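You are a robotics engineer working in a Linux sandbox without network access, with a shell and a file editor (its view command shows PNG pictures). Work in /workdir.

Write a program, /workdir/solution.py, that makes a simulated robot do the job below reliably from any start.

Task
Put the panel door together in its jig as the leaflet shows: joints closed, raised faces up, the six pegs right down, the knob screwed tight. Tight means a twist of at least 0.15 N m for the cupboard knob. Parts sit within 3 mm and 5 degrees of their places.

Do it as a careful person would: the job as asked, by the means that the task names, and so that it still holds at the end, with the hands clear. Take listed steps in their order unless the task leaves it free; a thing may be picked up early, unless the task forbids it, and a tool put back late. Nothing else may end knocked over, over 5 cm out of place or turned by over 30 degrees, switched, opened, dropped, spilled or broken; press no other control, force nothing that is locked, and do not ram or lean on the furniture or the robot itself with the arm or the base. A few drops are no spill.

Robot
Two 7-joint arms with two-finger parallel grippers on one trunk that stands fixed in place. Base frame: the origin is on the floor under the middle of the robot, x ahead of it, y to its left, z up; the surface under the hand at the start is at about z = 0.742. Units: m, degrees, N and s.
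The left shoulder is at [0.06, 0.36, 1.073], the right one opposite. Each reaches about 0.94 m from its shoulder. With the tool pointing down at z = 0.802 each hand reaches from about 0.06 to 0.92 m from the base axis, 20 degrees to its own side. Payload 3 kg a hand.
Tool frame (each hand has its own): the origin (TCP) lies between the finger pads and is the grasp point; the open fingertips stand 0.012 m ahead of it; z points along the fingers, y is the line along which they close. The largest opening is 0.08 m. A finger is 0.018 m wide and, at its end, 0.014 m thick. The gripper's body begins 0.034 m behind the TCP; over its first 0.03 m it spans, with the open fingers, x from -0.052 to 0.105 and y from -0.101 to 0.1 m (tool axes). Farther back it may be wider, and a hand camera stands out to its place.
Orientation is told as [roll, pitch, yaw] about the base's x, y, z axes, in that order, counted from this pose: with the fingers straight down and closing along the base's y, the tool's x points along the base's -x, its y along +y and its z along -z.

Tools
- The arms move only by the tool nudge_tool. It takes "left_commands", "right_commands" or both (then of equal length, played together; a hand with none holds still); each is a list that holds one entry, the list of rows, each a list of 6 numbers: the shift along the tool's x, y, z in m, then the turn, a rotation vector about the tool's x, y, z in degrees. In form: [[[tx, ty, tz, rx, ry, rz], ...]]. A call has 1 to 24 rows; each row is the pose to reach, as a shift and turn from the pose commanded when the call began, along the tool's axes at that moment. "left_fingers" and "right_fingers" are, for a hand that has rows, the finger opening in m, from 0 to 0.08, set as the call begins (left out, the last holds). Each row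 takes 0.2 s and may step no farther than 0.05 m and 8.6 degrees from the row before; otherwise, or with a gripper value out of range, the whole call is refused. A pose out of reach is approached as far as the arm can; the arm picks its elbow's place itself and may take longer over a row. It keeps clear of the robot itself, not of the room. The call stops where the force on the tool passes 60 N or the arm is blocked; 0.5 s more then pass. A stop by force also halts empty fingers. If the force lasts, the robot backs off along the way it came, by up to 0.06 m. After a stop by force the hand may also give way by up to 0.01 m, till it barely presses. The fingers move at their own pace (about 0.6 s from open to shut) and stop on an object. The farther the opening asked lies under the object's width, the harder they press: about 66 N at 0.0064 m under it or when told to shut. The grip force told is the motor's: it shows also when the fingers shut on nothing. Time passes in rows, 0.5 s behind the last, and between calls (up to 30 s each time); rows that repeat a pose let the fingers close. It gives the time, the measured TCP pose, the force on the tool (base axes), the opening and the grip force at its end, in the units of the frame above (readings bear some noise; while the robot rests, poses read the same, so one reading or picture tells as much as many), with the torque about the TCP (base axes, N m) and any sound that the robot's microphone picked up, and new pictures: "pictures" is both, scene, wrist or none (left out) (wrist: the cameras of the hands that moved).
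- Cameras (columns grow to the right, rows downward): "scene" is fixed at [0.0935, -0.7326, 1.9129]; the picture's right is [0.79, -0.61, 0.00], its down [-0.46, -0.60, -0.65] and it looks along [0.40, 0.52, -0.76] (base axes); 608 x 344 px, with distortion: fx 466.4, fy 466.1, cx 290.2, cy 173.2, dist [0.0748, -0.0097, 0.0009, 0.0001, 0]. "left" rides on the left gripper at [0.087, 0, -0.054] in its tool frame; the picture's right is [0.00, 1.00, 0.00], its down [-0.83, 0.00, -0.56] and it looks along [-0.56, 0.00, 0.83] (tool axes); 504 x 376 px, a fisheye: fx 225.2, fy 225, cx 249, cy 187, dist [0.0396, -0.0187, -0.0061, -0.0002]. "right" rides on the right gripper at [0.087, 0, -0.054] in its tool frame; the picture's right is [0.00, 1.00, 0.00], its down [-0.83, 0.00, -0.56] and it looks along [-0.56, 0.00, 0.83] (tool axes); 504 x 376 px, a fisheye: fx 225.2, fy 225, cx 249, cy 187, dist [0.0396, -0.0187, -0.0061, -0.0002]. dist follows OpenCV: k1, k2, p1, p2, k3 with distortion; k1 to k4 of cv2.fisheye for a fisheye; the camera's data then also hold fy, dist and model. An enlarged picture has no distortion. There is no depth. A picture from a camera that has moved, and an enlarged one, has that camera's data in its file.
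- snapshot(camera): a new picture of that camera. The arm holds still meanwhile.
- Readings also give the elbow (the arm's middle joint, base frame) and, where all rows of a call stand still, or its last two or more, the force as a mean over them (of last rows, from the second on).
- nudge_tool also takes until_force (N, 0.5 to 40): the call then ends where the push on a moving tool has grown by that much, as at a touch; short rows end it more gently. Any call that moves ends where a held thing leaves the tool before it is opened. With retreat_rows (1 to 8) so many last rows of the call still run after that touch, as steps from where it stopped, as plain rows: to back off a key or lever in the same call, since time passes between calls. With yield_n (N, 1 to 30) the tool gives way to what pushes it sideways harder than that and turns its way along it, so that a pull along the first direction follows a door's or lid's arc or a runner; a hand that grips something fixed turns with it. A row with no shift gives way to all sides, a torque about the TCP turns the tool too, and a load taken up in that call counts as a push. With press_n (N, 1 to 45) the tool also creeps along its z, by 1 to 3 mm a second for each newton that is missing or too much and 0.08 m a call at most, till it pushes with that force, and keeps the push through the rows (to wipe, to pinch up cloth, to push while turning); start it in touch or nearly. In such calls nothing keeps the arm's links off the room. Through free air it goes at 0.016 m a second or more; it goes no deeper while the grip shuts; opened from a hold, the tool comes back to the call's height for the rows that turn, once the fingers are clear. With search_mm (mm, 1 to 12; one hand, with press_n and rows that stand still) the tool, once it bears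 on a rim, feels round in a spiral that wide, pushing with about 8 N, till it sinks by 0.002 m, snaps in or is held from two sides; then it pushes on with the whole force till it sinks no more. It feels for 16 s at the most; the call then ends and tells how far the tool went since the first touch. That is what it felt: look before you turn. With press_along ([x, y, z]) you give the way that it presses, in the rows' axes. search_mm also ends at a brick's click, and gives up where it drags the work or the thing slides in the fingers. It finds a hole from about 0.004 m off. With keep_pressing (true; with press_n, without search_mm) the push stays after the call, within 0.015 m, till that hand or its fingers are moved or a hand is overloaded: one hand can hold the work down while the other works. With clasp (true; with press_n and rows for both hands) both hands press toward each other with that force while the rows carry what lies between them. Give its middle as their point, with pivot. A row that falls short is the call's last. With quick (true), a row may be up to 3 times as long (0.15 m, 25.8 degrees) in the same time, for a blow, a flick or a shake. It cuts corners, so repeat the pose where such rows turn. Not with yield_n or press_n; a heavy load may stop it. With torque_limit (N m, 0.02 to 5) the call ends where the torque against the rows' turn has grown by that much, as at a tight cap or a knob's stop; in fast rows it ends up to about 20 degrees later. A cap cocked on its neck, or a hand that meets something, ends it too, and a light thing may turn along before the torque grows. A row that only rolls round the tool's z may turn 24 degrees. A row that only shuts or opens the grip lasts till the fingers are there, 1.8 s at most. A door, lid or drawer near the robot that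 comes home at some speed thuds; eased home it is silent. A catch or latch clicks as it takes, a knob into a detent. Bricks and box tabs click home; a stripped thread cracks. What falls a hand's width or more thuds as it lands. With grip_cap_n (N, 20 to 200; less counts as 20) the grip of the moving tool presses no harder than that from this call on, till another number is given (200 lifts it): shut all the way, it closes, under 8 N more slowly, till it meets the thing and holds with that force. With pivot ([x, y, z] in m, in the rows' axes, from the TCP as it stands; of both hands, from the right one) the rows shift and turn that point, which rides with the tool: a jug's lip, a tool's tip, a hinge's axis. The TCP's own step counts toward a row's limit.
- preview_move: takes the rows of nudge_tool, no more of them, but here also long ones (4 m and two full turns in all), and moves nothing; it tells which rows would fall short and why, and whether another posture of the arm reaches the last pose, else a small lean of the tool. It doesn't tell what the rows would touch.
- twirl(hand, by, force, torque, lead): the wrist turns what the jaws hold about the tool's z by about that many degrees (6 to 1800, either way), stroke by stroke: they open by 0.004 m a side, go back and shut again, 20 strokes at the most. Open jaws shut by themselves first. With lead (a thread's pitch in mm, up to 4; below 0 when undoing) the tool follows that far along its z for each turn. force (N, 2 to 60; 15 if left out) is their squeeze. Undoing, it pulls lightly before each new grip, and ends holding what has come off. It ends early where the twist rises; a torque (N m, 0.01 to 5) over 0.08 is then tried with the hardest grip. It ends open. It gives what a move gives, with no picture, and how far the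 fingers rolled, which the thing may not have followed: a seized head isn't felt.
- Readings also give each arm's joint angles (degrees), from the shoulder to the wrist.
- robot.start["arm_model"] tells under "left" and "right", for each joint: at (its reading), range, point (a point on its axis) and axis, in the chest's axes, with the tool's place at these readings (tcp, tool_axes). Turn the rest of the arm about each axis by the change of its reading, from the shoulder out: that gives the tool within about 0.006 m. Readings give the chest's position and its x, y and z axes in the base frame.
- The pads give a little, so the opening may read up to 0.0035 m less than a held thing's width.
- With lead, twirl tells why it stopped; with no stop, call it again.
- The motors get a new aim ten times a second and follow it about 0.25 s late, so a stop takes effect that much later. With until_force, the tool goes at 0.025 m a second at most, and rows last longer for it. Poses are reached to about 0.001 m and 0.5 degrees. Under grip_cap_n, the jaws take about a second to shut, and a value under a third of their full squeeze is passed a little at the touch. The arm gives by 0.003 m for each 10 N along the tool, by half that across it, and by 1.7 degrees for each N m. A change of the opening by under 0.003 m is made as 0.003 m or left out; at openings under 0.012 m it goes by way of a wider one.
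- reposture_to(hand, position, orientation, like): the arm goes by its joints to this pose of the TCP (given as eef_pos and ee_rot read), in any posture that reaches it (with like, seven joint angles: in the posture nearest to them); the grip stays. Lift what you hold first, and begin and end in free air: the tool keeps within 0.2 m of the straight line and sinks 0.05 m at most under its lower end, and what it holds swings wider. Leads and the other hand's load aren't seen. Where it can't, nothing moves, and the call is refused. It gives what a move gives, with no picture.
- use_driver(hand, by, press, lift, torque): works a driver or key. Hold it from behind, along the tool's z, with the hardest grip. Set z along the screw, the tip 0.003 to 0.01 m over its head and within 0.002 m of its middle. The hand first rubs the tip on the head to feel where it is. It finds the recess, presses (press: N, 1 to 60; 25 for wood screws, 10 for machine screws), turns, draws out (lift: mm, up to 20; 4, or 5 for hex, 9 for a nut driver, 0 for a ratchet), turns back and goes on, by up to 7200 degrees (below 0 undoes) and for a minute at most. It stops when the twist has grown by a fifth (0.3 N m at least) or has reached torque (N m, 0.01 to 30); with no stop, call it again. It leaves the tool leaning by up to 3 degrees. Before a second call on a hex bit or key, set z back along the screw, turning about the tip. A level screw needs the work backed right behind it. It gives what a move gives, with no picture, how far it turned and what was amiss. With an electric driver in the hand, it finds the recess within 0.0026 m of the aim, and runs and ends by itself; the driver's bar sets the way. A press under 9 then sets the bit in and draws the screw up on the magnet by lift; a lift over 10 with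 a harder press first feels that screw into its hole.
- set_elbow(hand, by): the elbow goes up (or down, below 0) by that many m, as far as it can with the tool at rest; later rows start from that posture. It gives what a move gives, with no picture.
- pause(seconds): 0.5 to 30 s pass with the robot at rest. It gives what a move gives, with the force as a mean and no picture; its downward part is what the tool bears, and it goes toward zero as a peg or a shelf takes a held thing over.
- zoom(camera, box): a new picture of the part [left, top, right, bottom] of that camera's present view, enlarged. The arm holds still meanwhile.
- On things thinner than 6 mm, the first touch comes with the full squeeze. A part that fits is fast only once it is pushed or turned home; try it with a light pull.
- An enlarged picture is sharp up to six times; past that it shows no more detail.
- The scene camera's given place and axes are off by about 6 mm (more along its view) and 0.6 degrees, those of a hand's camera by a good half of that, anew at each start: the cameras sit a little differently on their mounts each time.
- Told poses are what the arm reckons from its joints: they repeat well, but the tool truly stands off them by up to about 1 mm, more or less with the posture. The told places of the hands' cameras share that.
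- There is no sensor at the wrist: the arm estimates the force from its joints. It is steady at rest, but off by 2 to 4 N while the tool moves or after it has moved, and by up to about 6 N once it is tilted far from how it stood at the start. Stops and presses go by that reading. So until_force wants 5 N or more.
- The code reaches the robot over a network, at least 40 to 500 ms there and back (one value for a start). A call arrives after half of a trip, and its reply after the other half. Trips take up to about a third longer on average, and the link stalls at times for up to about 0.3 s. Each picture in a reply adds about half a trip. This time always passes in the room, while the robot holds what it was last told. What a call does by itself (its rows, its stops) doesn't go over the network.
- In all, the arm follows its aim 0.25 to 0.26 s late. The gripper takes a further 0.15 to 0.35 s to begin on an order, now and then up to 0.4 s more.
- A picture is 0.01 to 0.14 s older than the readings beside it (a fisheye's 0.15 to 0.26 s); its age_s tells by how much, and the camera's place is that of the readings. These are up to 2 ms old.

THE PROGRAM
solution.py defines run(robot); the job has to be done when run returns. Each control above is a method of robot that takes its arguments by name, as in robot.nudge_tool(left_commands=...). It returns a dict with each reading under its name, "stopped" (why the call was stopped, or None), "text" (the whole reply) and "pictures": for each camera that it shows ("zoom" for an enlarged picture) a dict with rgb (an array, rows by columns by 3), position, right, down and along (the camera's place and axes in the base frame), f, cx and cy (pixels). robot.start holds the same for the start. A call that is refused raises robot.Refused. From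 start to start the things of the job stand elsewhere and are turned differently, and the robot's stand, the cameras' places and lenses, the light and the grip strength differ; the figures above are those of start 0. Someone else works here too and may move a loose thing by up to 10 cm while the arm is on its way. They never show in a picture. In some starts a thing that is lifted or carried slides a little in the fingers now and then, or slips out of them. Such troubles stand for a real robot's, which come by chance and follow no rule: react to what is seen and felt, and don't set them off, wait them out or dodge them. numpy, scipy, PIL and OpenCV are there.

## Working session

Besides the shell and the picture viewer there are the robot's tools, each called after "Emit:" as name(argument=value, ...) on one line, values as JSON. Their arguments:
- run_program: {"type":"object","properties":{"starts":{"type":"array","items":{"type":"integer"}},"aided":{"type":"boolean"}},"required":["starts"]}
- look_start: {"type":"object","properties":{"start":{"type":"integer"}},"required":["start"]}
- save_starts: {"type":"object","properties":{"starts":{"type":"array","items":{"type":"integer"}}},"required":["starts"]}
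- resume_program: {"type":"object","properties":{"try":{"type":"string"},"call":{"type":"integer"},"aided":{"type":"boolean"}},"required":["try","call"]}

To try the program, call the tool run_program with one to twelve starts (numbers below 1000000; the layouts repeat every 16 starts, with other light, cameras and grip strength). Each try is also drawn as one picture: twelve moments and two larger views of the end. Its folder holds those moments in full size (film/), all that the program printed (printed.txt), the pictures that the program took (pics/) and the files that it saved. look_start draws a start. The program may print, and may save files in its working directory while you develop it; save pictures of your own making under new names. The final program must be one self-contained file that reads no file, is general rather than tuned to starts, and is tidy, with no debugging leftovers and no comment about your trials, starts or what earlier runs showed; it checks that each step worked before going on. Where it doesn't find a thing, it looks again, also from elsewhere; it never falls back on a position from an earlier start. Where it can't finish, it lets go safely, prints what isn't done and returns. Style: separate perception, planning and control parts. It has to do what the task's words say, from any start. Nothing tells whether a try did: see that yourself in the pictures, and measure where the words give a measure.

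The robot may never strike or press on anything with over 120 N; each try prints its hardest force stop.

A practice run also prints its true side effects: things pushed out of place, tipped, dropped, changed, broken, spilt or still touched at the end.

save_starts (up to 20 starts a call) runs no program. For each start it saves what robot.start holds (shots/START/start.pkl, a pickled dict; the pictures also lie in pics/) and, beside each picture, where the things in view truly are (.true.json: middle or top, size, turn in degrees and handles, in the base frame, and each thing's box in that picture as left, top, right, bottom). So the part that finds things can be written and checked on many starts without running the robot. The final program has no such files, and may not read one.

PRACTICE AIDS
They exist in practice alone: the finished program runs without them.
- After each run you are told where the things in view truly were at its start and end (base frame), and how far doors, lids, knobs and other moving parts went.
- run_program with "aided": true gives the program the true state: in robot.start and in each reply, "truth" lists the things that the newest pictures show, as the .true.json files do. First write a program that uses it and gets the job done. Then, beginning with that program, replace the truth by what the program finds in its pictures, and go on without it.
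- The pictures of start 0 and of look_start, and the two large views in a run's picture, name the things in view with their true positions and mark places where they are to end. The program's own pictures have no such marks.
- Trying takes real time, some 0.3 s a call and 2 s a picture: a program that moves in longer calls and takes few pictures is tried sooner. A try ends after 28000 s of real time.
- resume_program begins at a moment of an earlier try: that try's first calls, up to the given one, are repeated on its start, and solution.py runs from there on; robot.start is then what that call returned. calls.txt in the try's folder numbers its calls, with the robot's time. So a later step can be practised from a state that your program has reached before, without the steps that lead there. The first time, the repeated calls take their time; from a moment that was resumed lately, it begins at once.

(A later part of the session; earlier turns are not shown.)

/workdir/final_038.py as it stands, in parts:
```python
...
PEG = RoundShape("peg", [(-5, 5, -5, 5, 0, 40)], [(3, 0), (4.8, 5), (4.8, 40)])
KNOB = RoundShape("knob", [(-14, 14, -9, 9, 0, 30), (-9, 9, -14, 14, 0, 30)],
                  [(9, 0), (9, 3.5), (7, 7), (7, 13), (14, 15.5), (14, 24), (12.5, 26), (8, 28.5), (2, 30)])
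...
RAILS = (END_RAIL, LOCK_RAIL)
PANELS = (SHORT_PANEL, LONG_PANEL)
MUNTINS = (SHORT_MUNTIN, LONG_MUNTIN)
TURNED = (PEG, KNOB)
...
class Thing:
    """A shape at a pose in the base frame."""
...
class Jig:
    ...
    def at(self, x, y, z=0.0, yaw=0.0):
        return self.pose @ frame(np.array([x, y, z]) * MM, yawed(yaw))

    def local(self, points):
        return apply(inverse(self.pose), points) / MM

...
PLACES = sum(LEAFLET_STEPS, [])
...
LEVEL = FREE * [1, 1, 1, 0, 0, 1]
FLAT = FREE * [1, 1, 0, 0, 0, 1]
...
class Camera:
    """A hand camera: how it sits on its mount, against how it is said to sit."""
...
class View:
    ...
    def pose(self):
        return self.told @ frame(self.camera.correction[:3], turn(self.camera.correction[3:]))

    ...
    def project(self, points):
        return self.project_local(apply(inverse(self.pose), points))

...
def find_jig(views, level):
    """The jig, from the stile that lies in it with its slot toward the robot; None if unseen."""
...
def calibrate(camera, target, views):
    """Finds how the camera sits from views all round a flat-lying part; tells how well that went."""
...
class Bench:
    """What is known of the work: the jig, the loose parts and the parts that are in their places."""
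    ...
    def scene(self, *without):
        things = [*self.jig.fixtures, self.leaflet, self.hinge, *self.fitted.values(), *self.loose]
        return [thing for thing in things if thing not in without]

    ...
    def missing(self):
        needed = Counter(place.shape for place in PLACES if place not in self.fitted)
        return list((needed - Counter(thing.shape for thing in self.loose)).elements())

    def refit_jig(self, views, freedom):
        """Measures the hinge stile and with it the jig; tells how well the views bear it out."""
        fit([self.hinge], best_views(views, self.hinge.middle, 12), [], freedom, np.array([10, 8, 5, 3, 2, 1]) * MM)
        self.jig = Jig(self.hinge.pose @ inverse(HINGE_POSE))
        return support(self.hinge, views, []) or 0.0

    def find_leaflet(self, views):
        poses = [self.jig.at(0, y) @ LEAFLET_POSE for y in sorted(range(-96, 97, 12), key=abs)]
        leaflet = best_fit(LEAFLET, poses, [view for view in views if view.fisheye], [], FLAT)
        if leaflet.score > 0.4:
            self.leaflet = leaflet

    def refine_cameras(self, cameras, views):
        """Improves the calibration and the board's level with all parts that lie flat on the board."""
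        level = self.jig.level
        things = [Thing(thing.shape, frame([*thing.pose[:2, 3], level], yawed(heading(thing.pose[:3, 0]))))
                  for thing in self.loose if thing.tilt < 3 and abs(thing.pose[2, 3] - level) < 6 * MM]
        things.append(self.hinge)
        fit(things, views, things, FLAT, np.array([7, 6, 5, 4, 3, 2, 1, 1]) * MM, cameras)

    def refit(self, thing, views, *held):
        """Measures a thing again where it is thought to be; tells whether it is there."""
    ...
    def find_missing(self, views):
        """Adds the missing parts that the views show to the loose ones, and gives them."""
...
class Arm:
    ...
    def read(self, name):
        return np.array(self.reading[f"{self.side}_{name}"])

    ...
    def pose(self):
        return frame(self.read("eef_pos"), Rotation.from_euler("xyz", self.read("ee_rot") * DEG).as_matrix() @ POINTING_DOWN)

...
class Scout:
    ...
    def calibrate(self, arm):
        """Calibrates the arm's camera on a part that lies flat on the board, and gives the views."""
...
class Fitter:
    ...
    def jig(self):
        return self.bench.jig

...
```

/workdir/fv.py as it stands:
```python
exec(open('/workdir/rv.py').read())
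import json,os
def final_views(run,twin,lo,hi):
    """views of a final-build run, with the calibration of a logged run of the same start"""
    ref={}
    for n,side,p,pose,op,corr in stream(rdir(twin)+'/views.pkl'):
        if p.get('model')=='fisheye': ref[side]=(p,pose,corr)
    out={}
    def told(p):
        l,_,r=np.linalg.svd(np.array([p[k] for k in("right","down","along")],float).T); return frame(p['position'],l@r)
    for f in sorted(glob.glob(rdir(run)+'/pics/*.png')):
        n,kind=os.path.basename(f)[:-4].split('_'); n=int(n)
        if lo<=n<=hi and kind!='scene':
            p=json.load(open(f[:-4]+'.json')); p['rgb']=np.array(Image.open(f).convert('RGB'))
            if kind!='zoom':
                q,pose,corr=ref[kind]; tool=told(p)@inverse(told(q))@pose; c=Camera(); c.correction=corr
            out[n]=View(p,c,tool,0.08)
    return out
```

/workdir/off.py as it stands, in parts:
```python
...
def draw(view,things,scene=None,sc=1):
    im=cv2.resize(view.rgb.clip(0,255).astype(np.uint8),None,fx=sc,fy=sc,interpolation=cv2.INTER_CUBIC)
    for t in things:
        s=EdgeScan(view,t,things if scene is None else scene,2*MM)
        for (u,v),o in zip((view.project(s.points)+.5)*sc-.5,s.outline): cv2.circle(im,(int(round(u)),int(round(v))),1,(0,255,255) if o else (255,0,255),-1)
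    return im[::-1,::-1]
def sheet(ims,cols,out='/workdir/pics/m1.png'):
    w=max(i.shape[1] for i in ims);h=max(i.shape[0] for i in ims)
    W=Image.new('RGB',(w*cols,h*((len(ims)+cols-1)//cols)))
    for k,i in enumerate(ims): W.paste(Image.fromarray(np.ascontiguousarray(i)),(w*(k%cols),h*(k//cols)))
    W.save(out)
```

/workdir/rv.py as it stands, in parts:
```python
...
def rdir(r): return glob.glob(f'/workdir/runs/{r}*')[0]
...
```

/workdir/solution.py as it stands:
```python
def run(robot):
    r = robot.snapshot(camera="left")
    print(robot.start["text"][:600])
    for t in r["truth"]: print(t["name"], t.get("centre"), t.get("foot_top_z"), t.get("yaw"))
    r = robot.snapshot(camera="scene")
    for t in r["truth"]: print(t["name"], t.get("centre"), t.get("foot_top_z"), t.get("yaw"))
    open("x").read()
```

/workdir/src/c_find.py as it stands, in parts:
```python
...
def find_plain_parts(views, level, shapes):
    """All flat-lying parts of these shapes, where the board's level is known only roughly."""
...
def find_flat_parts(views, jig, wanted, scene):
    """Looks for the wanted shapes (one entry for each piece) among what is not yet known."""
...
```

Emit:
resume_program(try="038_start7017", call=425, aided=true)

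```text
start 7017: the program crashed; ended at 762 s after 2 calls; force stops 0; side effects: door peg5 is still touched; picture: runs/042_start7017/film.png
truly, at the start (base frame, m): knob stile middle [0.535, -0.022, 0.768], turned 136.0 degrees; end rail middle [0.539, 0.391, 0.763], turned 80.0 degrees; lock rail middle [0.531, 0.278, 0.763], turned -91.0 degrees; end rail middle [0.572, 0.171, 0.763], turned 110.0 degrees; short raised panel middle [0.68, -0.252, 0.762], turned -91.0 degrees; short raised panel middle [0.59, -0.251, 0.762], turned -91.0 degrees; short muntin middle [0.469, -0.321, 0.763], turned -7.0 degrees; long raised panel middle [0.738, -0.427, 0.762], turned 48.0 degrees; long raised panel middle [0.588, -0.385, 0.762], turned -91.0 degrees; long muntin middle [0.447, -0.464, 0.762], turned -132.0 degrees; drawbore peg middle [0.657, 0.363, 0.773], turned 81.0 degrees; drawbore peg middle [0.663, 0.28, 0.775], turned -91.0 degrees; drawbore peg middle [0.663, 0.238, 0.775], turned -91.0 degrees; drawbore peg middle [0.725, 0.38, 0.773], turned 37.0 degrees; drawbore peg middle [0.705, 0.279, 0.775], turned -91.0 degrees; drawbore peg middle [0.705, 0.237, 0.775], turned -91.0 degrees
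truly, at the end (base frame, m): knob stile middle [0.553, -0.023, 0.769], turned -90.0 degrees; end rail middle [0.629, -0.154, 0.763], turned 90.0 degrees; lock rail middle [0.631, -0.003, 0.763], turned -90.0 degrees; end rail middle [0.63, 0.106, 0.764], turned -90.0 degrees; short raised panel middle [0.595, 0.053, 0.763], turned -90.0 degrees; short raised panel middle [0.666, 0.053, 0.762], turned -90.0 degrees; short muntin middle [0.631, 0.054, 0.763], turned 90.0 degrees; long raised panel middle [0.595, -0.08, 0.762], turned 90.0 degrees; long raised panel middle [0.666, -0.08, 0.762], turned -90.0 degrees; long muntin middle [0.631, -0.081, 0.763], turned -90.0 degrees; drawbore peg middle [0.657, 0.363, 0.773], turned 81.0 degrees; drawbore peg middle [0.663, 0.28, 0.775], turned -91.0 degrees; drawbore peg middle [0.705, -0.003, 0.773], turned -102.0 degrees; drawbore peg middle [0.726, 0.38, 0.773], turned 37.0 degrees; drawbore peg middle [0.704, 0.105, 0.785], turned -90.0 degrees; drawbore peg middle [0.704, -0.154, 0.773], turned -92.0 degrees
.9, 13.8]
left_elbow: [0.3109, 0.228, 1.2349]
right_eef_pos: [0.418, -0.6208, 1.0519]
right_ee_rot: [0.4, 0.0, -10.1]
right_wrist_force: [2.4, 0.2, 0.7]
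right_mean force: [2.31, 0.24, 0.74]
right_torque: [0.07, 0.27, 0.15]
right_gripper_width: 0.0
right_finger_force: 49.8
right_joint angles: [4.2, -21.1, -38
knob stile [0.553, -0.023, 0.769] [0.753, 0.785] -90.0
end rail [0.629, -0.154, 0.763] [0.753, 0.773] 90.0
lock rail [0.631, -0.003, 0.763] [0.753, 0.774] -90.0
end rail [0.63, 0.106, 0.764] [0.753, 0.775] -90.0
short raised panel [0.595, 0.053, 0.763] [0.753, 0.772] -90.0
short raised panel [0.666, 0.053, 0.762] [0.753, 0.771] -90.0
short muntin [0.631, 0.054, 0.763] [0.753, 0.773] 90.0
long raised panel [0.595, -0.08, 0.762] [0.753, 0.771] 90.0
long raised panel [0.666, -0.08, 0.762] [0.753, 0.771] -90.0
long muntin [0.631, -0.081, 0.763] [0.753, 0.773] -90.0
drawbore peg [0.657, 0.363, 0.773] [0.753, 0.793] 81.0
drawbore peg [0.663, 0.28, 0.775] [0.755, 0.795] -91.0
drawbore peg [0.705, -0.003, 0.773] [0.753, 0.793] -102.0
drawbore peg [0.725, 0.38, 0.773] [0.753, 0.793] 37.0
drawbore peg [0.704, 0.105, 0.785] [0.764, 0.806] -90.0
drawbore peg [0.704, -0.154, 0.773] [0.753, 0.793] -92.0
knob stile [0.553, -0.023, 0.769] [0.753, 0.785] -90.0
end rail [0.629, -0.154, 0.763] [0.753, 0.773] 90.0
lock rail [0.631, -0.003, 0.763] [0.753, 0.774] -90.0
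end rail [0.63, 0.106, 0.764] [0.753, 0.775] -90.0
short raised panel [0.595, 0.053, 0.763] [0.753, 0.772] -90.0
short raised panel [0.666, 0.053, 0.762] [0.753, 0.771] -90.0
short muntin [0.631, 0.054, 0.763] [0.753, 0.773] 90.0
long raised panel [0.595, -0.08, 0.762] [0.753, 0.772] 90.0
long raised panel [0.666, -0.08, 0.762] [0.753, 0.771] -90.0
long muntin [0.631, -0.081, 0.763] [0.753, 0.773] -90.0
drawbore peg [0.657, 0.363, 0.773] [0.753, 0.793] 81.0
drawbore peg [0.663, 0.28, 0.775] [0.755, 0.795] -91.0
drawbore peg [0.705, -0.003, 0.773] [0.753, 0.793] -102.0
drawbore peg [0.726, 0.38, 0.773] [0.753, 0.793] 37.0
drawbore peg [0.704, 0.105, 0.785] [0.764, 0.806] -90.0
drawbore peg [0.704, -0.154, 0.773] [0.753, 0.793] -92.0
Traceback (most recent call last):
  File "solution.py", line 7, in run
    open("x").read()
    ~~~~^^^^^
FileNotFoundError: [Errno 2] No such file or directory: 'x'
```

```bash
cd /workdir && cp final_038.py solution.py && cat >> fv.py <<'E'
def final_bench(run,twin='033_start140'):
    """redo the calibration of a final-build run from its first pictures"""
    V=final_views(run,twin,1,140); ks=sorted(V); cams={'left':Camera(),'right':Camera()}
    def attach(V):
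        for k in sorted(V):
            if V[k].fisheye: side=glob.glob(rdir(run)+'/pics/%03d_*.png'%k)[0].split('_')[-1][:-4]
            V[k].camera=cams[side]; V[k].side=side
        return V
    attach(V); L=[[V[a],V[b]] for a,b in zip(ks[::2],ks[1::2])]
    b=Bench(find_jig(L[0],.754)); orb=[]
    for i in (1,7):
        parts=find_plain_parts(L[i],b.jig.level,RAILS+PANELS+MUNTINS); z=L[i+1][1]
        t=min(parts,key=lambda p:np.linalg.norm(z.project(p.middle)-z.size/2))
        print(calibrate(z.camera,t,[l[1] for l in L[i+1:i+6]])); orb+=sum(L[i+1:i+6],[])
    vs=sum(L[13:25],[]); b.refit_jig(vs,LEVEL)
    b.loose=find_flat_parts(vs,b.jig,[s for s in b.missing() if s not in TURNED],b.scene()); b.refine_cameras(list(cams.values()),vs+orb)
    b.loose=[]; b.refit_jig(vs,FLAT); b.find_leaflet(vs)
    return b,vs,lambda lo,hi:attach(final_views(run,twin,lo,hi))
E
sed -i "s/for f in sorted(glob.glob(rdir(run)+'\/pics\/\*.png')):/for f in sorted(glob.glob(rdir(run)+'\/pics\/*.png'),key=lambda f:int(os.path.basename(f).split('_')[0])):/" fv.py
cat > t1.py <<'E'
exec(open('fv.py').read())
b,vs,get=final_bench('038_start7017')
b.find_missing(vs); print(b.jig.level)
for t in b.loose: print(t.shape.name,round(t.score,2),b.jig.local(t.pose[:3,3]))
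V=get(490,506); jig=b.jig
for p in PLACES[:12]: b.fitted[p]=Thing(p.shape,jig.at(p.x,p.y,p.z,p.yaw))
b.loose=[t for t in b.loose if t.shape is KNOB or t.shape is PEG and jig.local(t.middle)[1]>350]
t=Thing(PEG,jig.at(11,261,2)); print(b.refit(t,[V[492],V[493]]),t.score,jig.local(t.pose[:3,3]))
vs=[V[k] for k in V if k>493]
T=b.find_missing(vs)
for u in T: print(u.shape.name,round(u.score,2),b.jig.local(u.pose[:3,3]),u.tilt)
sheet([draw(V[493],[t])]+[draw(V[k],T) for k in (496,499,502,505)],3)
E
python t1.py; sed -n '/^def turned\|^def upright\|^def find_turned/,$p' src/c_find.py | head -5; grep -n "^def " src/c_find.py
```

```text
0.891219010494327
0.8799949381978067
0.7537794179103564
knob stile 0.95 [-155.04   -0.37    0.  ]
long panel 0.92 [ -97.01 -362.06    0.  ]
end rail 0.91 [-121.14  192.69    0.  ]
short panel 0.9 [  -7.48 -228.      0.  ]
short panel 0.87 [ -97.48 -228.13    0.  ]
lock rail 0.87 [-163.76  299.55    0.  ]
end rail 0.87 [-157.94  412.66    0.  ]
short muntin 0.83 [-217.32 -300.38    0.  ]
long panel 0.79 [  53.06 -402.86    0.  ]
long muntin 0.71 [-236.53 -441.6    -0.55]
knob 0.85 [-226.86 -207.48    0.  ]
peg 0.85 [ 29.18 404.21   0.  ]
peg 0.77 [ 10.35 260.92   2.  ]
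peg 0.78 [-31.56 302.84   2.  ]
peg 0.75 [-31.56 260.43   2.  ]
peg 0.75 [ 10.5  303.09   2.  ]
peg 0.87 [-38.81 385.82   0.  ]
False 0.38735377905132906 [ 11. 261.   2.]
peg 0.86 [-31.85 302.74   2.  ] 0.0
peg 0.52 [ 43.73 597.68  -7.2 ] 90.0
def turned_fits(shape, spot, surface, jig, maps, views, scene, freedom):
    """The peg or knob as it may stand or lie at this spot, scored by its outline and its colour."""
    near = {view: maps[view] for view in best_views(maps, spot, 4)}
    foot = frame([*spot[:2], jig.ground(spot)]) if shape is PEG else surface
    upright = [shifted(foot, np.array([x, y, 0]) * MM) for x in (-5, 0, 5) for y in (-5, 0, 5)]
10:def against_board(view):
20:def sampled(image, pixels):
24:def level_grid(low, high, level, spacing):
29:def peaks(score, floor, most):
34:def best_views(views, point, most=6):
39:def on_edge(shape, side):
45:def footprint(shape, edgewise):
53:def outline_hints(view, level, shapes, edgewise=False):
87:def distinct(hints):
97:def best_fit(shape, poses, views, scene, freedom):
115:def flat_poses(hint, level):
120:def askew_poses(hint, jig):
129:def edgewise_poses(hint, jig):
139:def overlaps(thing, others):
144:def find_plain_parts(views, level, shapes):
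156:def find_flat_parts(views, jig, wanted, scene):
187:def brown_map(view, level, known):
205:def brownness(points, maps):
215:def on_side(shape):
221:def colour_match(thing, maps):
229:def brown_spots(maps, jig, heights):
243:def surface_under(point, jig, scene):
250:def turned_fits(shape, spot, surface, jig, maps, views, scene, freedom):
267:def find_turned_parts(views, jig, wanted, scene):
296:def unlike_panel(points, field, views, scene):
309:def find_peg_on_panels(views, jig, scene):
```

View /workdir/pics/m1.png

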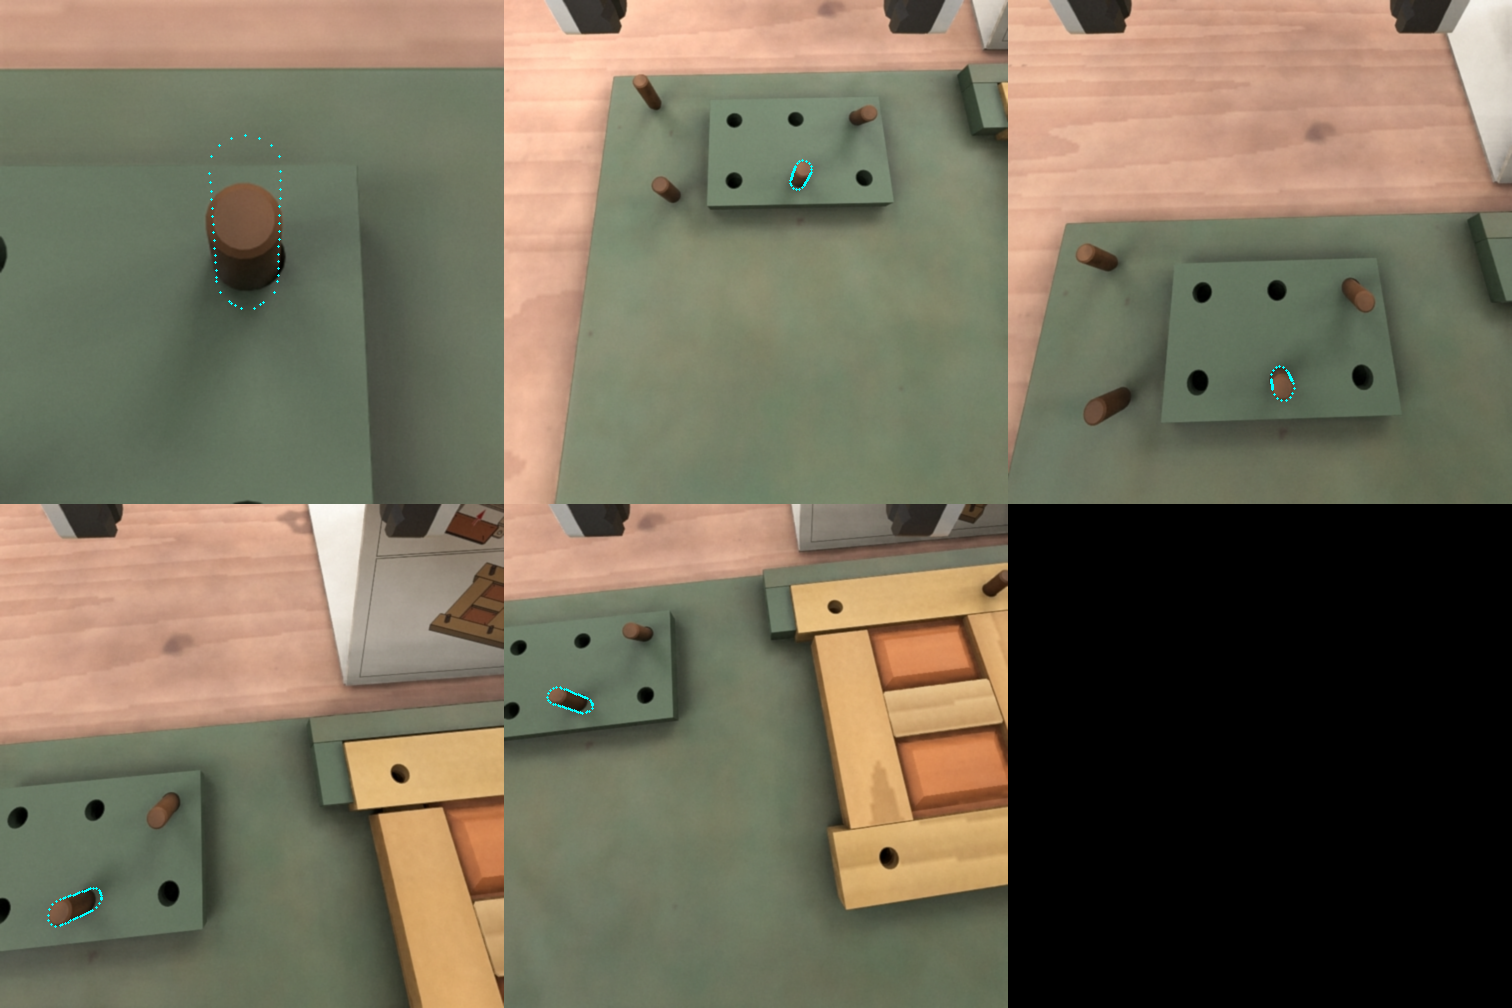

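```bash
cd /workdir && sed -n 34,330p src/c_find.py
```

```text
def best_views(views, point, most=6):
    showing = [view for view in views if view.shows(point[None])[0]]
    return sorted(showing, key=lambda view: np.linalg.norm(view.eye - point) * view.focal[0] ** -0.15)[:most]


def on_edge(shape, side):
    """The pose of a flat part rolled onto a long edge, with its middle over the origin."""
    rotation = turn(shape.along * side * 90 * DEG)
    return frame(UP * (shape.size @ shape.across) / 2 - rotation @ shape.middle, rotation)


def footprint(shape, edgewise):
    """In grid cells: half length and half width of the body, and the same of the tips."""
    extents = np.diff(shape.boxes)[..., 0] / 2 / GRID
    lengths, widths = extents @ shape.along, extents @ (UP if edgewise else shape.across)
    tip = lengths.argmax()
    return np.rint([lengths[0], widths[0], lengths[tip], widths[tip]]).astype(int)


def outline_hints(view, level, shapes, edgewise=False):
    """Where wood-coloured oblongs of these shapes show: (score, shape, point, yaw, view)."""
    half = 1.05 * (view.eye[2] - level)
    points = level_grid(view.eye - half, view.eye + half, level, GRID)
    pixels = view.project(points)
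    shown = view.shows(points.reshape(-1, 3)).reshape(points.shape[:2])
    shown = cv2.erode(shown.astype(np.float32), np.ones((3, 3)))
    wood = sampled(ramp(against_board(view)[0], 1.08, 1.2), pixels)
    image = np.log(view.colours(pixels) + 10)
    shade = image.mean(2, keepdims=True)
    gy, gx = np.gradient(np.dstack([shade, 2 * (image - shade)]), axis=(0, 1))
    xx, yy, xy = (gx * gx).sum(2), (gy * gy).sum(2), (gx * gy).sum(2)
    strength, double_angle = saturated(np.sqrt(xx + yy), 0.05) * shown, np.arctan2(2 * xy, xx - yy)
    size = strength.shape[::-1]
    hints = []
    for yaw in range(0, 180, 3):
        warp = cv2.getRotationMatrix2D((size[0] / 2, size[1] / 2), yaw, 1)
        facing = np.cos(double_angle - np.float32(2 * yaw * DEG))
        edges = cv2.warpAffine(strength * facing * facing * facing, warp, size)
        sides = cv2.dilate(np.maximum(-edges, 0), np.ones((3, 1)))
        ends = cv2.dilate(np.maximum(edges, 0), np.ones((1, 5)))
        filled = cv2.warpAffine(wood, warp, size)
        for shape in shapes:
            length, width, tip, tip_width = footprint(shape, edgewise)
            side, end = cv2.blur(sides, (2 * length - 1, 1)), cv2.blur(ends, (1, 2 * tip_width - 1))
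            four = [np.roll(side, width, 0), np.roll(side, -width, 0), np.roll(end, tip, 1), np.roll(end, -tip, 1)]
            score = (sum(four) / 4 + np.minimum(four[0], four[1]) + np.minimum(four[2], four[3]) / 2) / 2.5
            score *= cv2.blur(filled, (2 * length - 1, 2 * width - 1))
            for row, column in peaks(score, 0.45, 4):
                x, y = cv2.invertAffineTransform(warp) @ [column, row, 1] * GRID
                hints.append((score[row, column], shape, points[0, 0] + [x, y, 0], yaw - heading(shape.along), view))
    return hints


def distinct(hints):
    kept = []
    for hint in sorted(hints, key=lambda hint: -hint[0]):
        _, shape, point, yaw, _ = hint
        if not any(other[1] is shape and np.linalg.norm(other[2] - point) < 9 * MM
                   and abs(wrapped(2 * (other[3] - yaw))) < 25 for other in kept):
            kept.append(hint)
    return kept


def best_fit(shape, poses, views, scene, freedom):
    """Fits the shape from each of the poses, and gives the thing that is borne out best."""
    poses = list(poses)
    views = best_views(views, apply(poses[0], shape.middle))

    def ranked(starts, reaches):
        things = [Thing(shape, pose) for pose in starts]
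        for thing in things:
            fit([thing], views, scene, freedom, reaches)
            thing.score = support(thing, views, scene) or 0.0
        return sorted(things, key=lambda thing: -thing.score)

    rough = ranked(poses, (6 * MM, 3 * MM))[:3]
    if rough[0].score < SURE and shape not in TURNED:
        rough += ranked([rough[0].pose @ frame(shape.along * slide * MM) for slide in (-9, 9)], (5 * MM, 3 * MM))[:1]
    return ranked([thing.pose for thing in rough], (2 * MM, MM))[0]


def flat_poses(hint, level):
    _, shape, point, yaw, _ = hint
    return [frame([*point[:2], level], yawed(yaw + flip)) for flip in ((0, 180) if shape in STILES else (0,))]


def askew_poses(hint, jig):
    """Poses that would look like the hint although the part leans on an edge or on another part."""
    _, _, point, _, view = hint
    sight = (view.eye - point) / (view.eye - point)[2]
    return [shifted(turned_about(pose, point, pose[:3, :2] @ tilt * DEG), sight * rise * MM)
            for pose in flat_poses(hint, jig.level) for rise in (-12, -3, 8, 19)
            for tilt in ((0, 0), (14, 0), (-14, 0), (0, 14), (0, -14))]


def edgewise_poses(hint, jig):
    """A part that has tipped off the board has its upper face outward."""
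    _, shape, point, yaw, view = hint
    sight = (view.eye - point) / (view.eye - point)[2]
    over_hint = jig.level + shape.size @ shape.across - point[2]
    poses = [frame([*(point + sight * (over_hint + rise))[:2], jig.level + rise], yawed(yaw + flip)) @ on_edge(shape, side)
             for flip in (0, 180) for side in (-1, 1) for rise in (TABLE.height, 0, HINGE_STILE.height)]
    return [pose for pose in poses if shape in STILES or pose[:3, 2] @ (point - jig.board.middle) > 0]


def overlaps(thing, others):
    return any((other.distance(thing.cloud) < -2 * MM).mean() > 0.02 or other.distance(thing.middle[None])[0] < 2 * MM
               or thing.distance(other.middle[None])[0] < 0 for other in others)


def find_plain_parts(views, level, shapes):
    """All flat-lying parts of these shapes, where the board's level is known only roughly."""
    hints = distinct(hint for view in views if view.fisheye for hint in outline_hints(view, level + 15 * MM, shapes))
    found = []
    for hint in hints[:30]:
        if all(thing.distance(hint[2][None])[0] > 15 * MM for thing in found):
            thing = best_fit(hint[1], flat_poses(hint, level), views, [], LEVEL)
            if thing.score > SURE:
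                found.append(thing)
    return found


def find_flat_parts(views, jig, wanted, scene):
    """Looks for the wanted shapes (one entry for each piece) among what is not yet known."""
    wanted, found = list(wanted), []

    def hints_at(height, edgewise):
        shapes = [shape for shape in dict.fromkeys(wanted) if not (edgewise and shape in PANELS)]
        return distinct(hint for view in views if view.fisheye and shapes
                        for hint in outline_hints(view, jig.level + height, shapes, edgewise)
                        if jig.open_ground(hint[2]))

    def claim(hints, poses_of, freedom, floor, most):
        fits = []
        for hint in hints:
            known = scene + found + [thing for thing in fits if thing.score > 0.75]
            free = all(other.distance(hint[2][None])[0] > 3 * MM for other in known)
            if free and hint[1] in wanted and len(fits) < most:
                fits.append(best_fit(hint[1], poses_of(hint, jig), views, scene + found, freedom))
        for thing in sorted(fits, key=lambda thing: -thing.score):
            sunken = (jig.board.distance(thing.cloud) < -4 * MM).mean() > 0.03
            if thing.score > floor and thing.shape in wanted and not sunken and not overlaps(thing, scene + found):
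                wanted.remove(thing.shape)
                found.append(thing)

    lying = hints_at(15 * MM, False)
    claim(lying, lambda hint, jig: flat_poses(hint, jig.level), FLAT, SURE, 60)
    claim(lying, askew_poses, FREE, SURE, 8)
    claim(hints_at(30 * MM, True), edgewise_poses, FLAT, (SURE + LIKELY) / 2, 10)
    claim(lying, askew_poses, FREE, LIKELY, 12)
    return found


def brown_map(view, level, known):
    """Per pixel: how much it looks like the dark turned parts, and whether that can be told there."""
    redness, brightness = against_board(view)
    window = 1 + 2 * int(30 * MM * view.focal[0] / (view.eye[2] - level))
    red_around, bright_around = (cv2.medianBlur(np.clip(80 * image, 1, 255).astype(np.uint8), window) / 80
                                 for image in (redness, brightness))
    dark = np.where(red_around > 1.15, ramp(brightness / bright_around, 0.85, 0.65), ramp(brightness, 1.4, 1.1))
    brown = (ramp(redness, 1.12, 1.26) * dark).astype(np.float32)
    telling = np.ones(brown.shape, np.float32)
    for thing in known:
        pixels = view.project(thing.cloud)
        pixels = pixels[view.contains(pixels, -60)]
        if len(pixels):
            cv2.fillConvexPoly(telling, cv2.convexHull(np.rint(pixels).astype(np.int32)), 0)
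    telling = cv2.erode(telling, np.ones((3, 3)))
    return np.dstack([brown * telling, telling])


def brownness(points, maps):
    """For a two-dimensional array of points, how brown the views show them on average."""
    total = np.zeros((*points.shape[:2], 2))
    for view, image in maps.items():
        sight = view.eye - points
        weight = view.shows(points.reshape(-1, 3)).reshape(points.shape[:2]) * ramp(unit(sight)[..., 2], 0.4, 0.8)
        total += sampled(image, view.project(points)) * weight[..., None]
    return (total[..., 0] / (total[..., 1] + 0.2)).astype(np.float32)


def on_side(shape):
    """The pose of a turned part lying on its side, with its middle over the origin."""
    rotation = turn([0, (90 if shape is PEG else 72) * DEG, 0])
    return frame(-rotation @ shape.middle - UP * ((shape.cloud - shape.middle) @ rotation[2]).min(), rotation)


def colour_match(thing, maps):
    """How much browner the inside of the thing shows than the air beside it."""
    local = thing.shape.cloud - thing.shape.middle
    beside = local + unit(local * [1, 1, 0]) * 9 * MM
    inside, outside = brownness(apply(thing.pose, np.array([0.7 * local, beside]) + thing.shape.middle), maps).mean(1)
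    return inside - 0.5 * outside


def brown_spots(maps, jig, heights):
    """Small brown places, at these heights over the board, on which the views agree."""
    given = []
    for height in heights:
        points = apply(jig.pose, level_grid((-0.31, -0.6), (0.23, 0.6), height * MM, 3 * MM))
        brown = brownness(points, maps)
        sharp, soft, wide = (cv2.GaussianBlur(brown, (0, 0), spread) for spread in (0.7, 3, 9))
        score = (sharp + 0.3 * soft - 0.8 * wide) * jig.open_ground(points).astype(np.float32)
        for cell in peaks(score, 0.5 if height > 10 else 0.4, 25):
            if all(np.hypot(*(points[cell] - other)[:2]) > 7 * MM for other in given):
                given.append(points[cell])
                yield points[cell]


def surface_under(point, jig, scene):
    """The height of the highest face on which something can lie at this point."""
    column = np.array([*point[:2], jig.level]) + UP * np.arange(-12, 41)[:, None] * MM
    solid = np.any([thing.distance(column) < 0.5 * MM for thing in [jig.board, *scene] if thing.shape not in TURNED], 0)
    return column[solid, 2].max(initial=column[0, 2])


def turned_fits(shape, spot, surface, jig, maps, views, scene, freedom):
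    """The peg or knob as it may stand or lie at this spot, scored by its outline and its colour."""
    near = {view: maps[view] for view in best_views(maps, spot, 4)}
    foot = frame([*spot[:2], jig.ground(spot)]) if shape is PEG else surface
    upright = [shifted(foot, np.array([x, y, 0]) * MM) for x in (-5, 0, 5) for y in (-5, 0, 5)]
    lying = [surface @ frame(rotation=yawed(yaw)) @ frame([slide * MM, 0, 0]) @ on_side(shape)
             for yaw in range(0, 360, 20) for slide in range(-18, 19, 6)]
    for poses, count in ((upright, 1), (lying, 4)):
        matches = [colour_match(Thing(shape, pose), near) for pose in poses]
        if max(matches) > 0.35:
            thing = best_fit(shape, [poses[index] for index in np.argsort(matches)[-count:]], views, scene, freedom)
            thing.score = np.sqrt(thing.score * max(colour_match(thing, near), 0))
            parts = [other for other in scene if other not in jig.fixtures]
            if surface_under(thing.middle, jig, parts) - 6 * MM < thing.cloud[:, 2].min() < surface[2, 3] + 11 * MM:
                yield thing


def find_turned_parts(views, jig, wanted, scene):
    """Looks for the wanted pegs and the knob, first beside the flat parts and then perched on them.

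    The shaded rims of the panels look much like pegs, so they come last and a find counts for less there.
    """
    wanted, found, doubtful = list(wanted), [], []

    def claim(floor):
        for thing in sorted(doubtful, key=lambda thing: -thing.score):
            if thing.score > floor and thing.shape in wanted and not overlaps(thing, found):
                wanted.remove(thing.shape)
                found.append(thing)

    frame_parts = (*STILES, *RAILS, *MUNTINS)
    for perches, doubt in (((), 0.0), (frame_parts, 0.02), ((*frame_parts, *PANELS), 0.21)):
        known = [thing for thing in scene + found if thing.shape in TURNED or len(thing.shape.samples) and thing.shape not in perches]
        maps = {view: brown_map(view, jig.level, known) for view in views if view.fisheye and wanted}
        for spot in brown_spots(maps, jig, (25, 42) if perches else (31, 19, 6, -6)):
            surface = frame([*spot[:2], surface_under(spot, jig, scene if perches else jig.fixtures)])
            if all(thing.distance(spot[None])[0] > 8 * MM for thing in found) and spot[2] < surface[2, 3] + 45 * MM:
                for shape in dict.fromkeys(wanted):
                    for thing in turned_fits(shape, spot, surface, jig, maps, views, scene, LEVEL if perches else FLAT):
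                        thing.score -= doubt
                        doubtful.append(thing)
                claim(SURE)
    claim(LIKELY)
    return found


def unlike_panel(points, field, views, scene):
    """For each point, how surely it is both darker than the panel's field and of another hue."""
    total, weights = np.zeros(len(points)), 0.2
    for view in views:
        if view.shows(field).mean() > 0.6:
            own, usual = (np.log(view.colours(view.project(spots.reshape(3, -1, 3))).reshape(-1, 3) + 4) for spots in (points, field))
            change = own - np.median(usual, 0)
            weight = view.shows(points, scene) * ramp(unit(view.eye - points)[:, 2], 0.7, 0.95)
            total += weight * ramp(np.abs(change[:, 1] - change[:, 0]), 0.04, 0.13) * ramp(-change[:, 0], 0.15, 0.35)
            weights += weight
    return total / weights


def find_peg_on_panels(views, jig, scene):
    """A peg that lies on one of the door's panels or in its shaded rim; or None."""
    stripes = np.array([(-3, y, z) for y in (-2.2, 0, 2.2) for z in range(3, 38, 5)]) * MM
    upright = [thing for thing in scene if thing.shape in TURNED]
    options = []
    for place in PANEL_PLACES:
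        centre, (half_x, half_y) = jig.at(place.x, place.y), place.shape.size[:2] / 2 - 10 * MM
        spots = itertools.product(np.linspace(-half_x, half_x, 19), np.linspace(-half_y, half_y, 23), range(0, 180, 30))
        poses = [centre @ frame([x, y, 15.5 * MM], yawed(yaw)) @ on_side(PEG) for x, y, yaw in spots]
        field = apply(centre, np.array(list(itertools.product((-8, 0, 8), (-15, 0, 15), [20]))) * MM)
        unlike = unlike_panel(np.vstack([apply(pose, stripes) for pose in poses]), field, best_views(views, field[4]), upright)
        options += zip(unlike.reshape(len(poses), 3, -1).min(1).mean(1), poses)
    options.sort(key=lambda option: -option[0])
    if options[0][0] < LIKELY:
        return None
    starts = [turned_about(pose, apply(pose, PEG.middle), UP * yaw) for _, pose in options[:5] for yaw in (0, np.pi)]
    peg = best_fit(PEG, starts, views, scene, 0.2 * LEVEL)
    peg.score += options[0][0] - LIKELY
    return peg
```

```bash
cd /workdir && cp -r src src_v6 && cat build.py && cat ed.py && cat dev.py 2>/dev/null | head -90
```

```text
"""build.py final | build.py dev [stop=N] [maxt=S] [resume=RUN:CALL] [exp=file] [v=1]"""
import sys,glob,pickle
src=''.join(open(f).read() for f in sorted(glob.glob('/workdir/src/*.py')))
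def stream(f):
    with open(f,'rb') as fh:
        while True:
            try: yield pickle.load(fh)
            except EOFError: return
if sys.argv[1]=='dev':
    o=dict(a.split('=') for a in sys.argv[2:]); res=None; n=0
    if 'resume' in o:
        r,n=o['resume'].split(':'); n=int(n); S=dict(stream(glob.glob(f'/workdir/runs/{r}*/states.pkl')[0]))
        assert n in S,list(S); res=pickle.dumps(S[n])
    src+=f"\nSTOP_AFTER={o.get('stop',99)}\nMAX_T={o.get('maxt',4000)}\nDROPS={o.get('drops',0)}\nSKIP={o.get('skip',0)}\nVERBOSE={o.get('v',0)}\nRESUME={res!r}\nRESUME_N={n}\nEXPERIMENT=None\n"+open('/workdir/dev.py').read()
    if 'exp' in o: src+=open(o['exp']).read()
compile(src,'solution.py','exec'); open('/workdir/solution.py','w').write(src)
def sub(f,a,b,cnt=1):
    f='/workdir/src/'+f if not f.startswith('/') else f
    s=open(f).read(); assert a in s,(f,a); open(f,'w').write(s.replace(a,b,cnt))
def between(f,a,b,new):
    f='/workdir/src/'+f if not f.startswith('/') else f
    s=open(f).read(); i=s.index(a); j=s.index(b,i) if b else len(s); open(f,'w').write(s[:i]+new+s[j:])
A,B,C,D,E,F,G='a_model.py b_fit.py c_find.py d_bench.py e_plan.py f_control.py g_job.py'.split(); DEV='/workdir/dev.py'


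# ---------------------------------------------------------------- development harness (not in the final program)
import pickle as _pk, time as _tm, traceback as _tb, os as _os
np.set_printoptions(precision=1, suppress=True, linewidth=200)
_SH = {x.name: x for x in (*STILES, *RAILS, *PANELS, *MUNTINS, *TURNED)}
_G = dict(n=0, t=0.0, hands=None, log=None)
def L(*a):
    if _G['log'] is None: _G['log'] = open('log.txt', 'w')
    print(f"[{_G['n']} {_G['t']:.0f}s]", *a, file=_G['log'], flush=True)
class _Stop(BaseException): pass
class _Rob:
    def __init__(s, r): s._r = r; s.start = dict(r.start); s.Refused = r.Refused
    def __getattr__(s, k):
        f = getattr(s._r, k)
        def g(**kw):
            _G['n'] += 1
            try: out = f(**kw)
            except s.Refused as e: L('REFUSED', k, e); raise
            _G['t'] = out.get('time_s', _G['t'])
            if k in ('snapshot', 'zoom'):
                arm = [a for a in _G['hands'].arms if a.side == kw['camera']][0]
                p = dict(list(out['pictures'].values())[0]); p['rgb'] = cv2.imencode('.jpg', np.asarray(p['rgb'])[..., ::-1], [cv2.IMWRITE_JPEG_QUALITY, 97, cv2.IMWRITE_JPEG_SAMPLING_FACTOR, 0x111111])[1]
                with open('views.pkl', 'ab') as fh: _pk.dump((_G['n'], arm.side, p, arm.pose, arm.opening, arm.camera.correction), fh)
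            else:
                notes = [l for l in out['text'].split('\n') if l and not l.startswith(('left_', 'right_', 'time_s', 'chest', 'truth', 'left joints allow', 'right joints allow'))]
                side = kw.get('hand') or ('left' if 'left_commands' in kw else 'right')
                if (out['stopped'] and 'as much as was asked' not in out['text']) or k == 'twirl' or 'press_n' in kw or ('reach' in out['text'] and k != 'set_elbow') or 'sound' in out['text'] or VERBOSE:
                    L('   ', k, side, out['stopped'] if k == 'twirl' else '', {a: b for a, b in kw.items() if 'commands' not in a and a != 'press_along'}, 'F', np.array(out.get(side + '_wrist_force', 0)), ' | '.join(notes)[:420])
            if _G['t'] > MAX_T: raise _Stop()
            return out
        return g
def _where(t):
    j = _G['hands'].bench.jig
    return f"{t.shape.name}@{j.local(t.pose[:3, 3])} yaw {wrapped(heading(t.pose[:3, 0]) - heading(j.inward)):.1f} tilt {t.tilt:.0f} s{t.score:.2f}"
def _fmt(a):
    if isinstance(a, Thing): return _where(a)
    if isinstance(a, Transfer): return _where(a.thing)
    if isinstance(a, Place): return f"->({a.x},{a.y})"
    if isinstance(a, Arm): return a.side
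    return ''
def _wrap(cls, name, before=None, after=None):
    f = getattr(cls, name) if cls else globals()[name]
    def g(*a, **k):
        if before: before(*a, **k)
        out = f(*a, **k)
        if after: after(out, *a, **k)
        return out
    if cls: setattr(cls, name, g)
    else: globals()[name] = g
def _save(fitter):
    b = fitter.bench; d = lambda t: (t.shape.name, t.pose, t.sides_known)
    st = dict(jig=b.jig.pose, hinge=b.hinge.pose, leaflet=(b.leaflet.shape is LEAFLET, b.leaflet.pose), loose=[d(t) for t in b.loose], fitted={PLACES.index(p): d(t) for p, t in b.fitted.items()},
              cams={a.side: (a.camera.correction, a.lens) for a in fitter.hands.arms}, line_ups={PLACES.index(p): n for p, n in b.tries.items()}, order=[a.side for a in fitter.hands.arms], model=fitter.hands.arm.robot.start['arm_model'])
    with open('states.pkl', 'ab') as fh: _pk.dump((_G['n'], st), fh)
    if len(b.fitted) >= STOP_AFTER: raise _Stop()
_wrap(Fitter, 'advance', _save)
for _c, _ns in ((Fitter, 'line_up push_home start_peg press_peg start_knob tighten_knob'), (Handler, 'park move make_room put_back drag')):
    for _n in _ns.split(): _wrap(_c, _n, lambda s, *a, _n=_n, **k: L(_n.upper(), *map(_fmt, a)))
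_wrap(Fitter, 'knob_height', after=lambda o, *a: L('   knob height', round(o / MM, 1)))
_wrap(Fitter, 'measure_door', after=lambda o, *a: L('DOOR gap, rack', np.array(o) / MM))
_wrap(Fitter, 'record', lambda s, t, p: L('DONE', _where(t)))
_wrap(Bench, 'find_leaflet', after=lambda o, s, v: L(_where(s.leaflet)))
_wrap(Scout, 'find_groove', lambda s, *a: L('GROOVE', *map(_fmt, a)))
_wrap(Scout, 'find_again', lambda s, *a: L('FIND AGAIN', [x.name for x in s.hands.bench.missing()]))
_wrap(Hands, '__init__', after=lambda o, s, r: _G.update(hands=s))
_wrap(None, 'calibrate', after=lambda o, c, t, v: L('calibrated', round(o, 2), c.correction[:3] / MM, (c.correction[3:] / DEG).round(2).tolist(), _where(t)))
_wrap(Bench, 'refine_cameras', after=lambda o, s, cs, v: [L('refined', c.correction[:3] / MM, (c.correction[3:] / DEG).round(2).tolist()) for c in cs])
_wrap(Bench, 'refit_jig', after=lambda o, s, v, f: L('jig', round(o, 2), s.jig.pose[:3, 3] / MM, round(heading(s.jig.inward), 2)))
_wrap(Bench, 'find_missing', lambda s, v: _G.update(old=list(s.loose)), lambda o, s, v: [L('   found', _where(t), '' if t.sides_known else 'groove?') for t in s.loose if t not in _G['old']])
_wrap(Handler, 'grip', lambda s, o: L('   plan', (o.reach.side, (o.grasp.pose[:3, 3] / MM).round().tolist(), 'lean', round(angle_between(o.grasp.pose[:3, 2], -UP) * -np.sign(o.grasp.pose[2, 0])), 'open', round(o.opening / MM), 'goal', s.bench.jig.local(o.goal[:3, 3]).round(1).tolist())))
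def _d(a, b, R): return f"{(R.T @ (a[:3, 3] - b[:3, 3])) / MM} {R.T @ turn_vector(a[:3, :3] @ b[:3, :3].T) / DEG}"
_wrap(None, 'refit_in_hand', after=lambda o, t, tool, *a: L('   in hand', t.shape.name, _d(o.pose, t.pose, tool[:3, :3]), round(o.score, 2), 'width', round(_G['hands'].arm.opening / MM, 1)))
_wrap(Bench, 'refit', lambda s, t, *a, **k: _G.update(p=t.pose), lambda o, s, t, *a, **k: (t in s.loose or not o or np.abs(t.pose - _G['p'])[:3, 3].max() > 0.7 * MM) and L('   refit', _where(t), 'moved', _d(t.pose, _G['p'], s.jig.pose[:3, :3])))
_wrap(Arm, 'feel', after=lambda o, s, goal, *a, **k: L('   feel', o, 'left', (_G['hands'].bench.jig.pose[:3, :3].T @ (goal - s.pose)[:3, 3]) / MM, 'F', s.read('wrist_force')))
_wrap(Setback, '__init__', lambda s, m, *a: L('SETBACK', m))
_wrap(Arm, 'use', lambda s, *a, **k: _G.update(j=s.read('joint angles').round().tolist(), q=s.pose), lambda o, s, *a, **k: L('   joints', _G['j'], '->', s.read('joint angles').round().tolist(), _d(s.pose, _G['q'], np.eye(3))))
for _n in ('press_down', 'search_down', 'drag'): _wrap(Arm, _n, lambda s, *a, **k: _G.update(q=s.pose), lambda o, s, *a, **k: L('   went', _d(s.pose, _G['q'], np.eye(3))))
if DROPS:
    import random as _rd
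    _bring = Handler.bring
    def _dropping(s, transfer, height):
        if 'rng' not in _G: _G['rng'] = _rd.Random(round(s.bench.jig.pose[0, 3] * 1e6)); _G['drops'] = 0
        rng = _G['rng']
        if rng.random() < DROPS:
            arm = s.hands.arm; arm.step(UP * 25 * MM)
            route = plan_route(arm.reach, arm.aim, shifted(transfer.goal @ transfer.grasp.pose, UP * height), s.hands.room, arm.opening, arm.load)
            k = rng.randrange(len(route)); L('PRACTICE DROP', arm.load.shape.name, k, len(route), s.bench.jig.local((route[k] @ arm.load.pose)[:3, 3]))
            arm.follow(route[:k + 1])
            arm.nudge(route[k:k + 4], arm.opening + 6 * MM); arm.step(UP * 30 * MM); arm.set_fingers(0.0)
```

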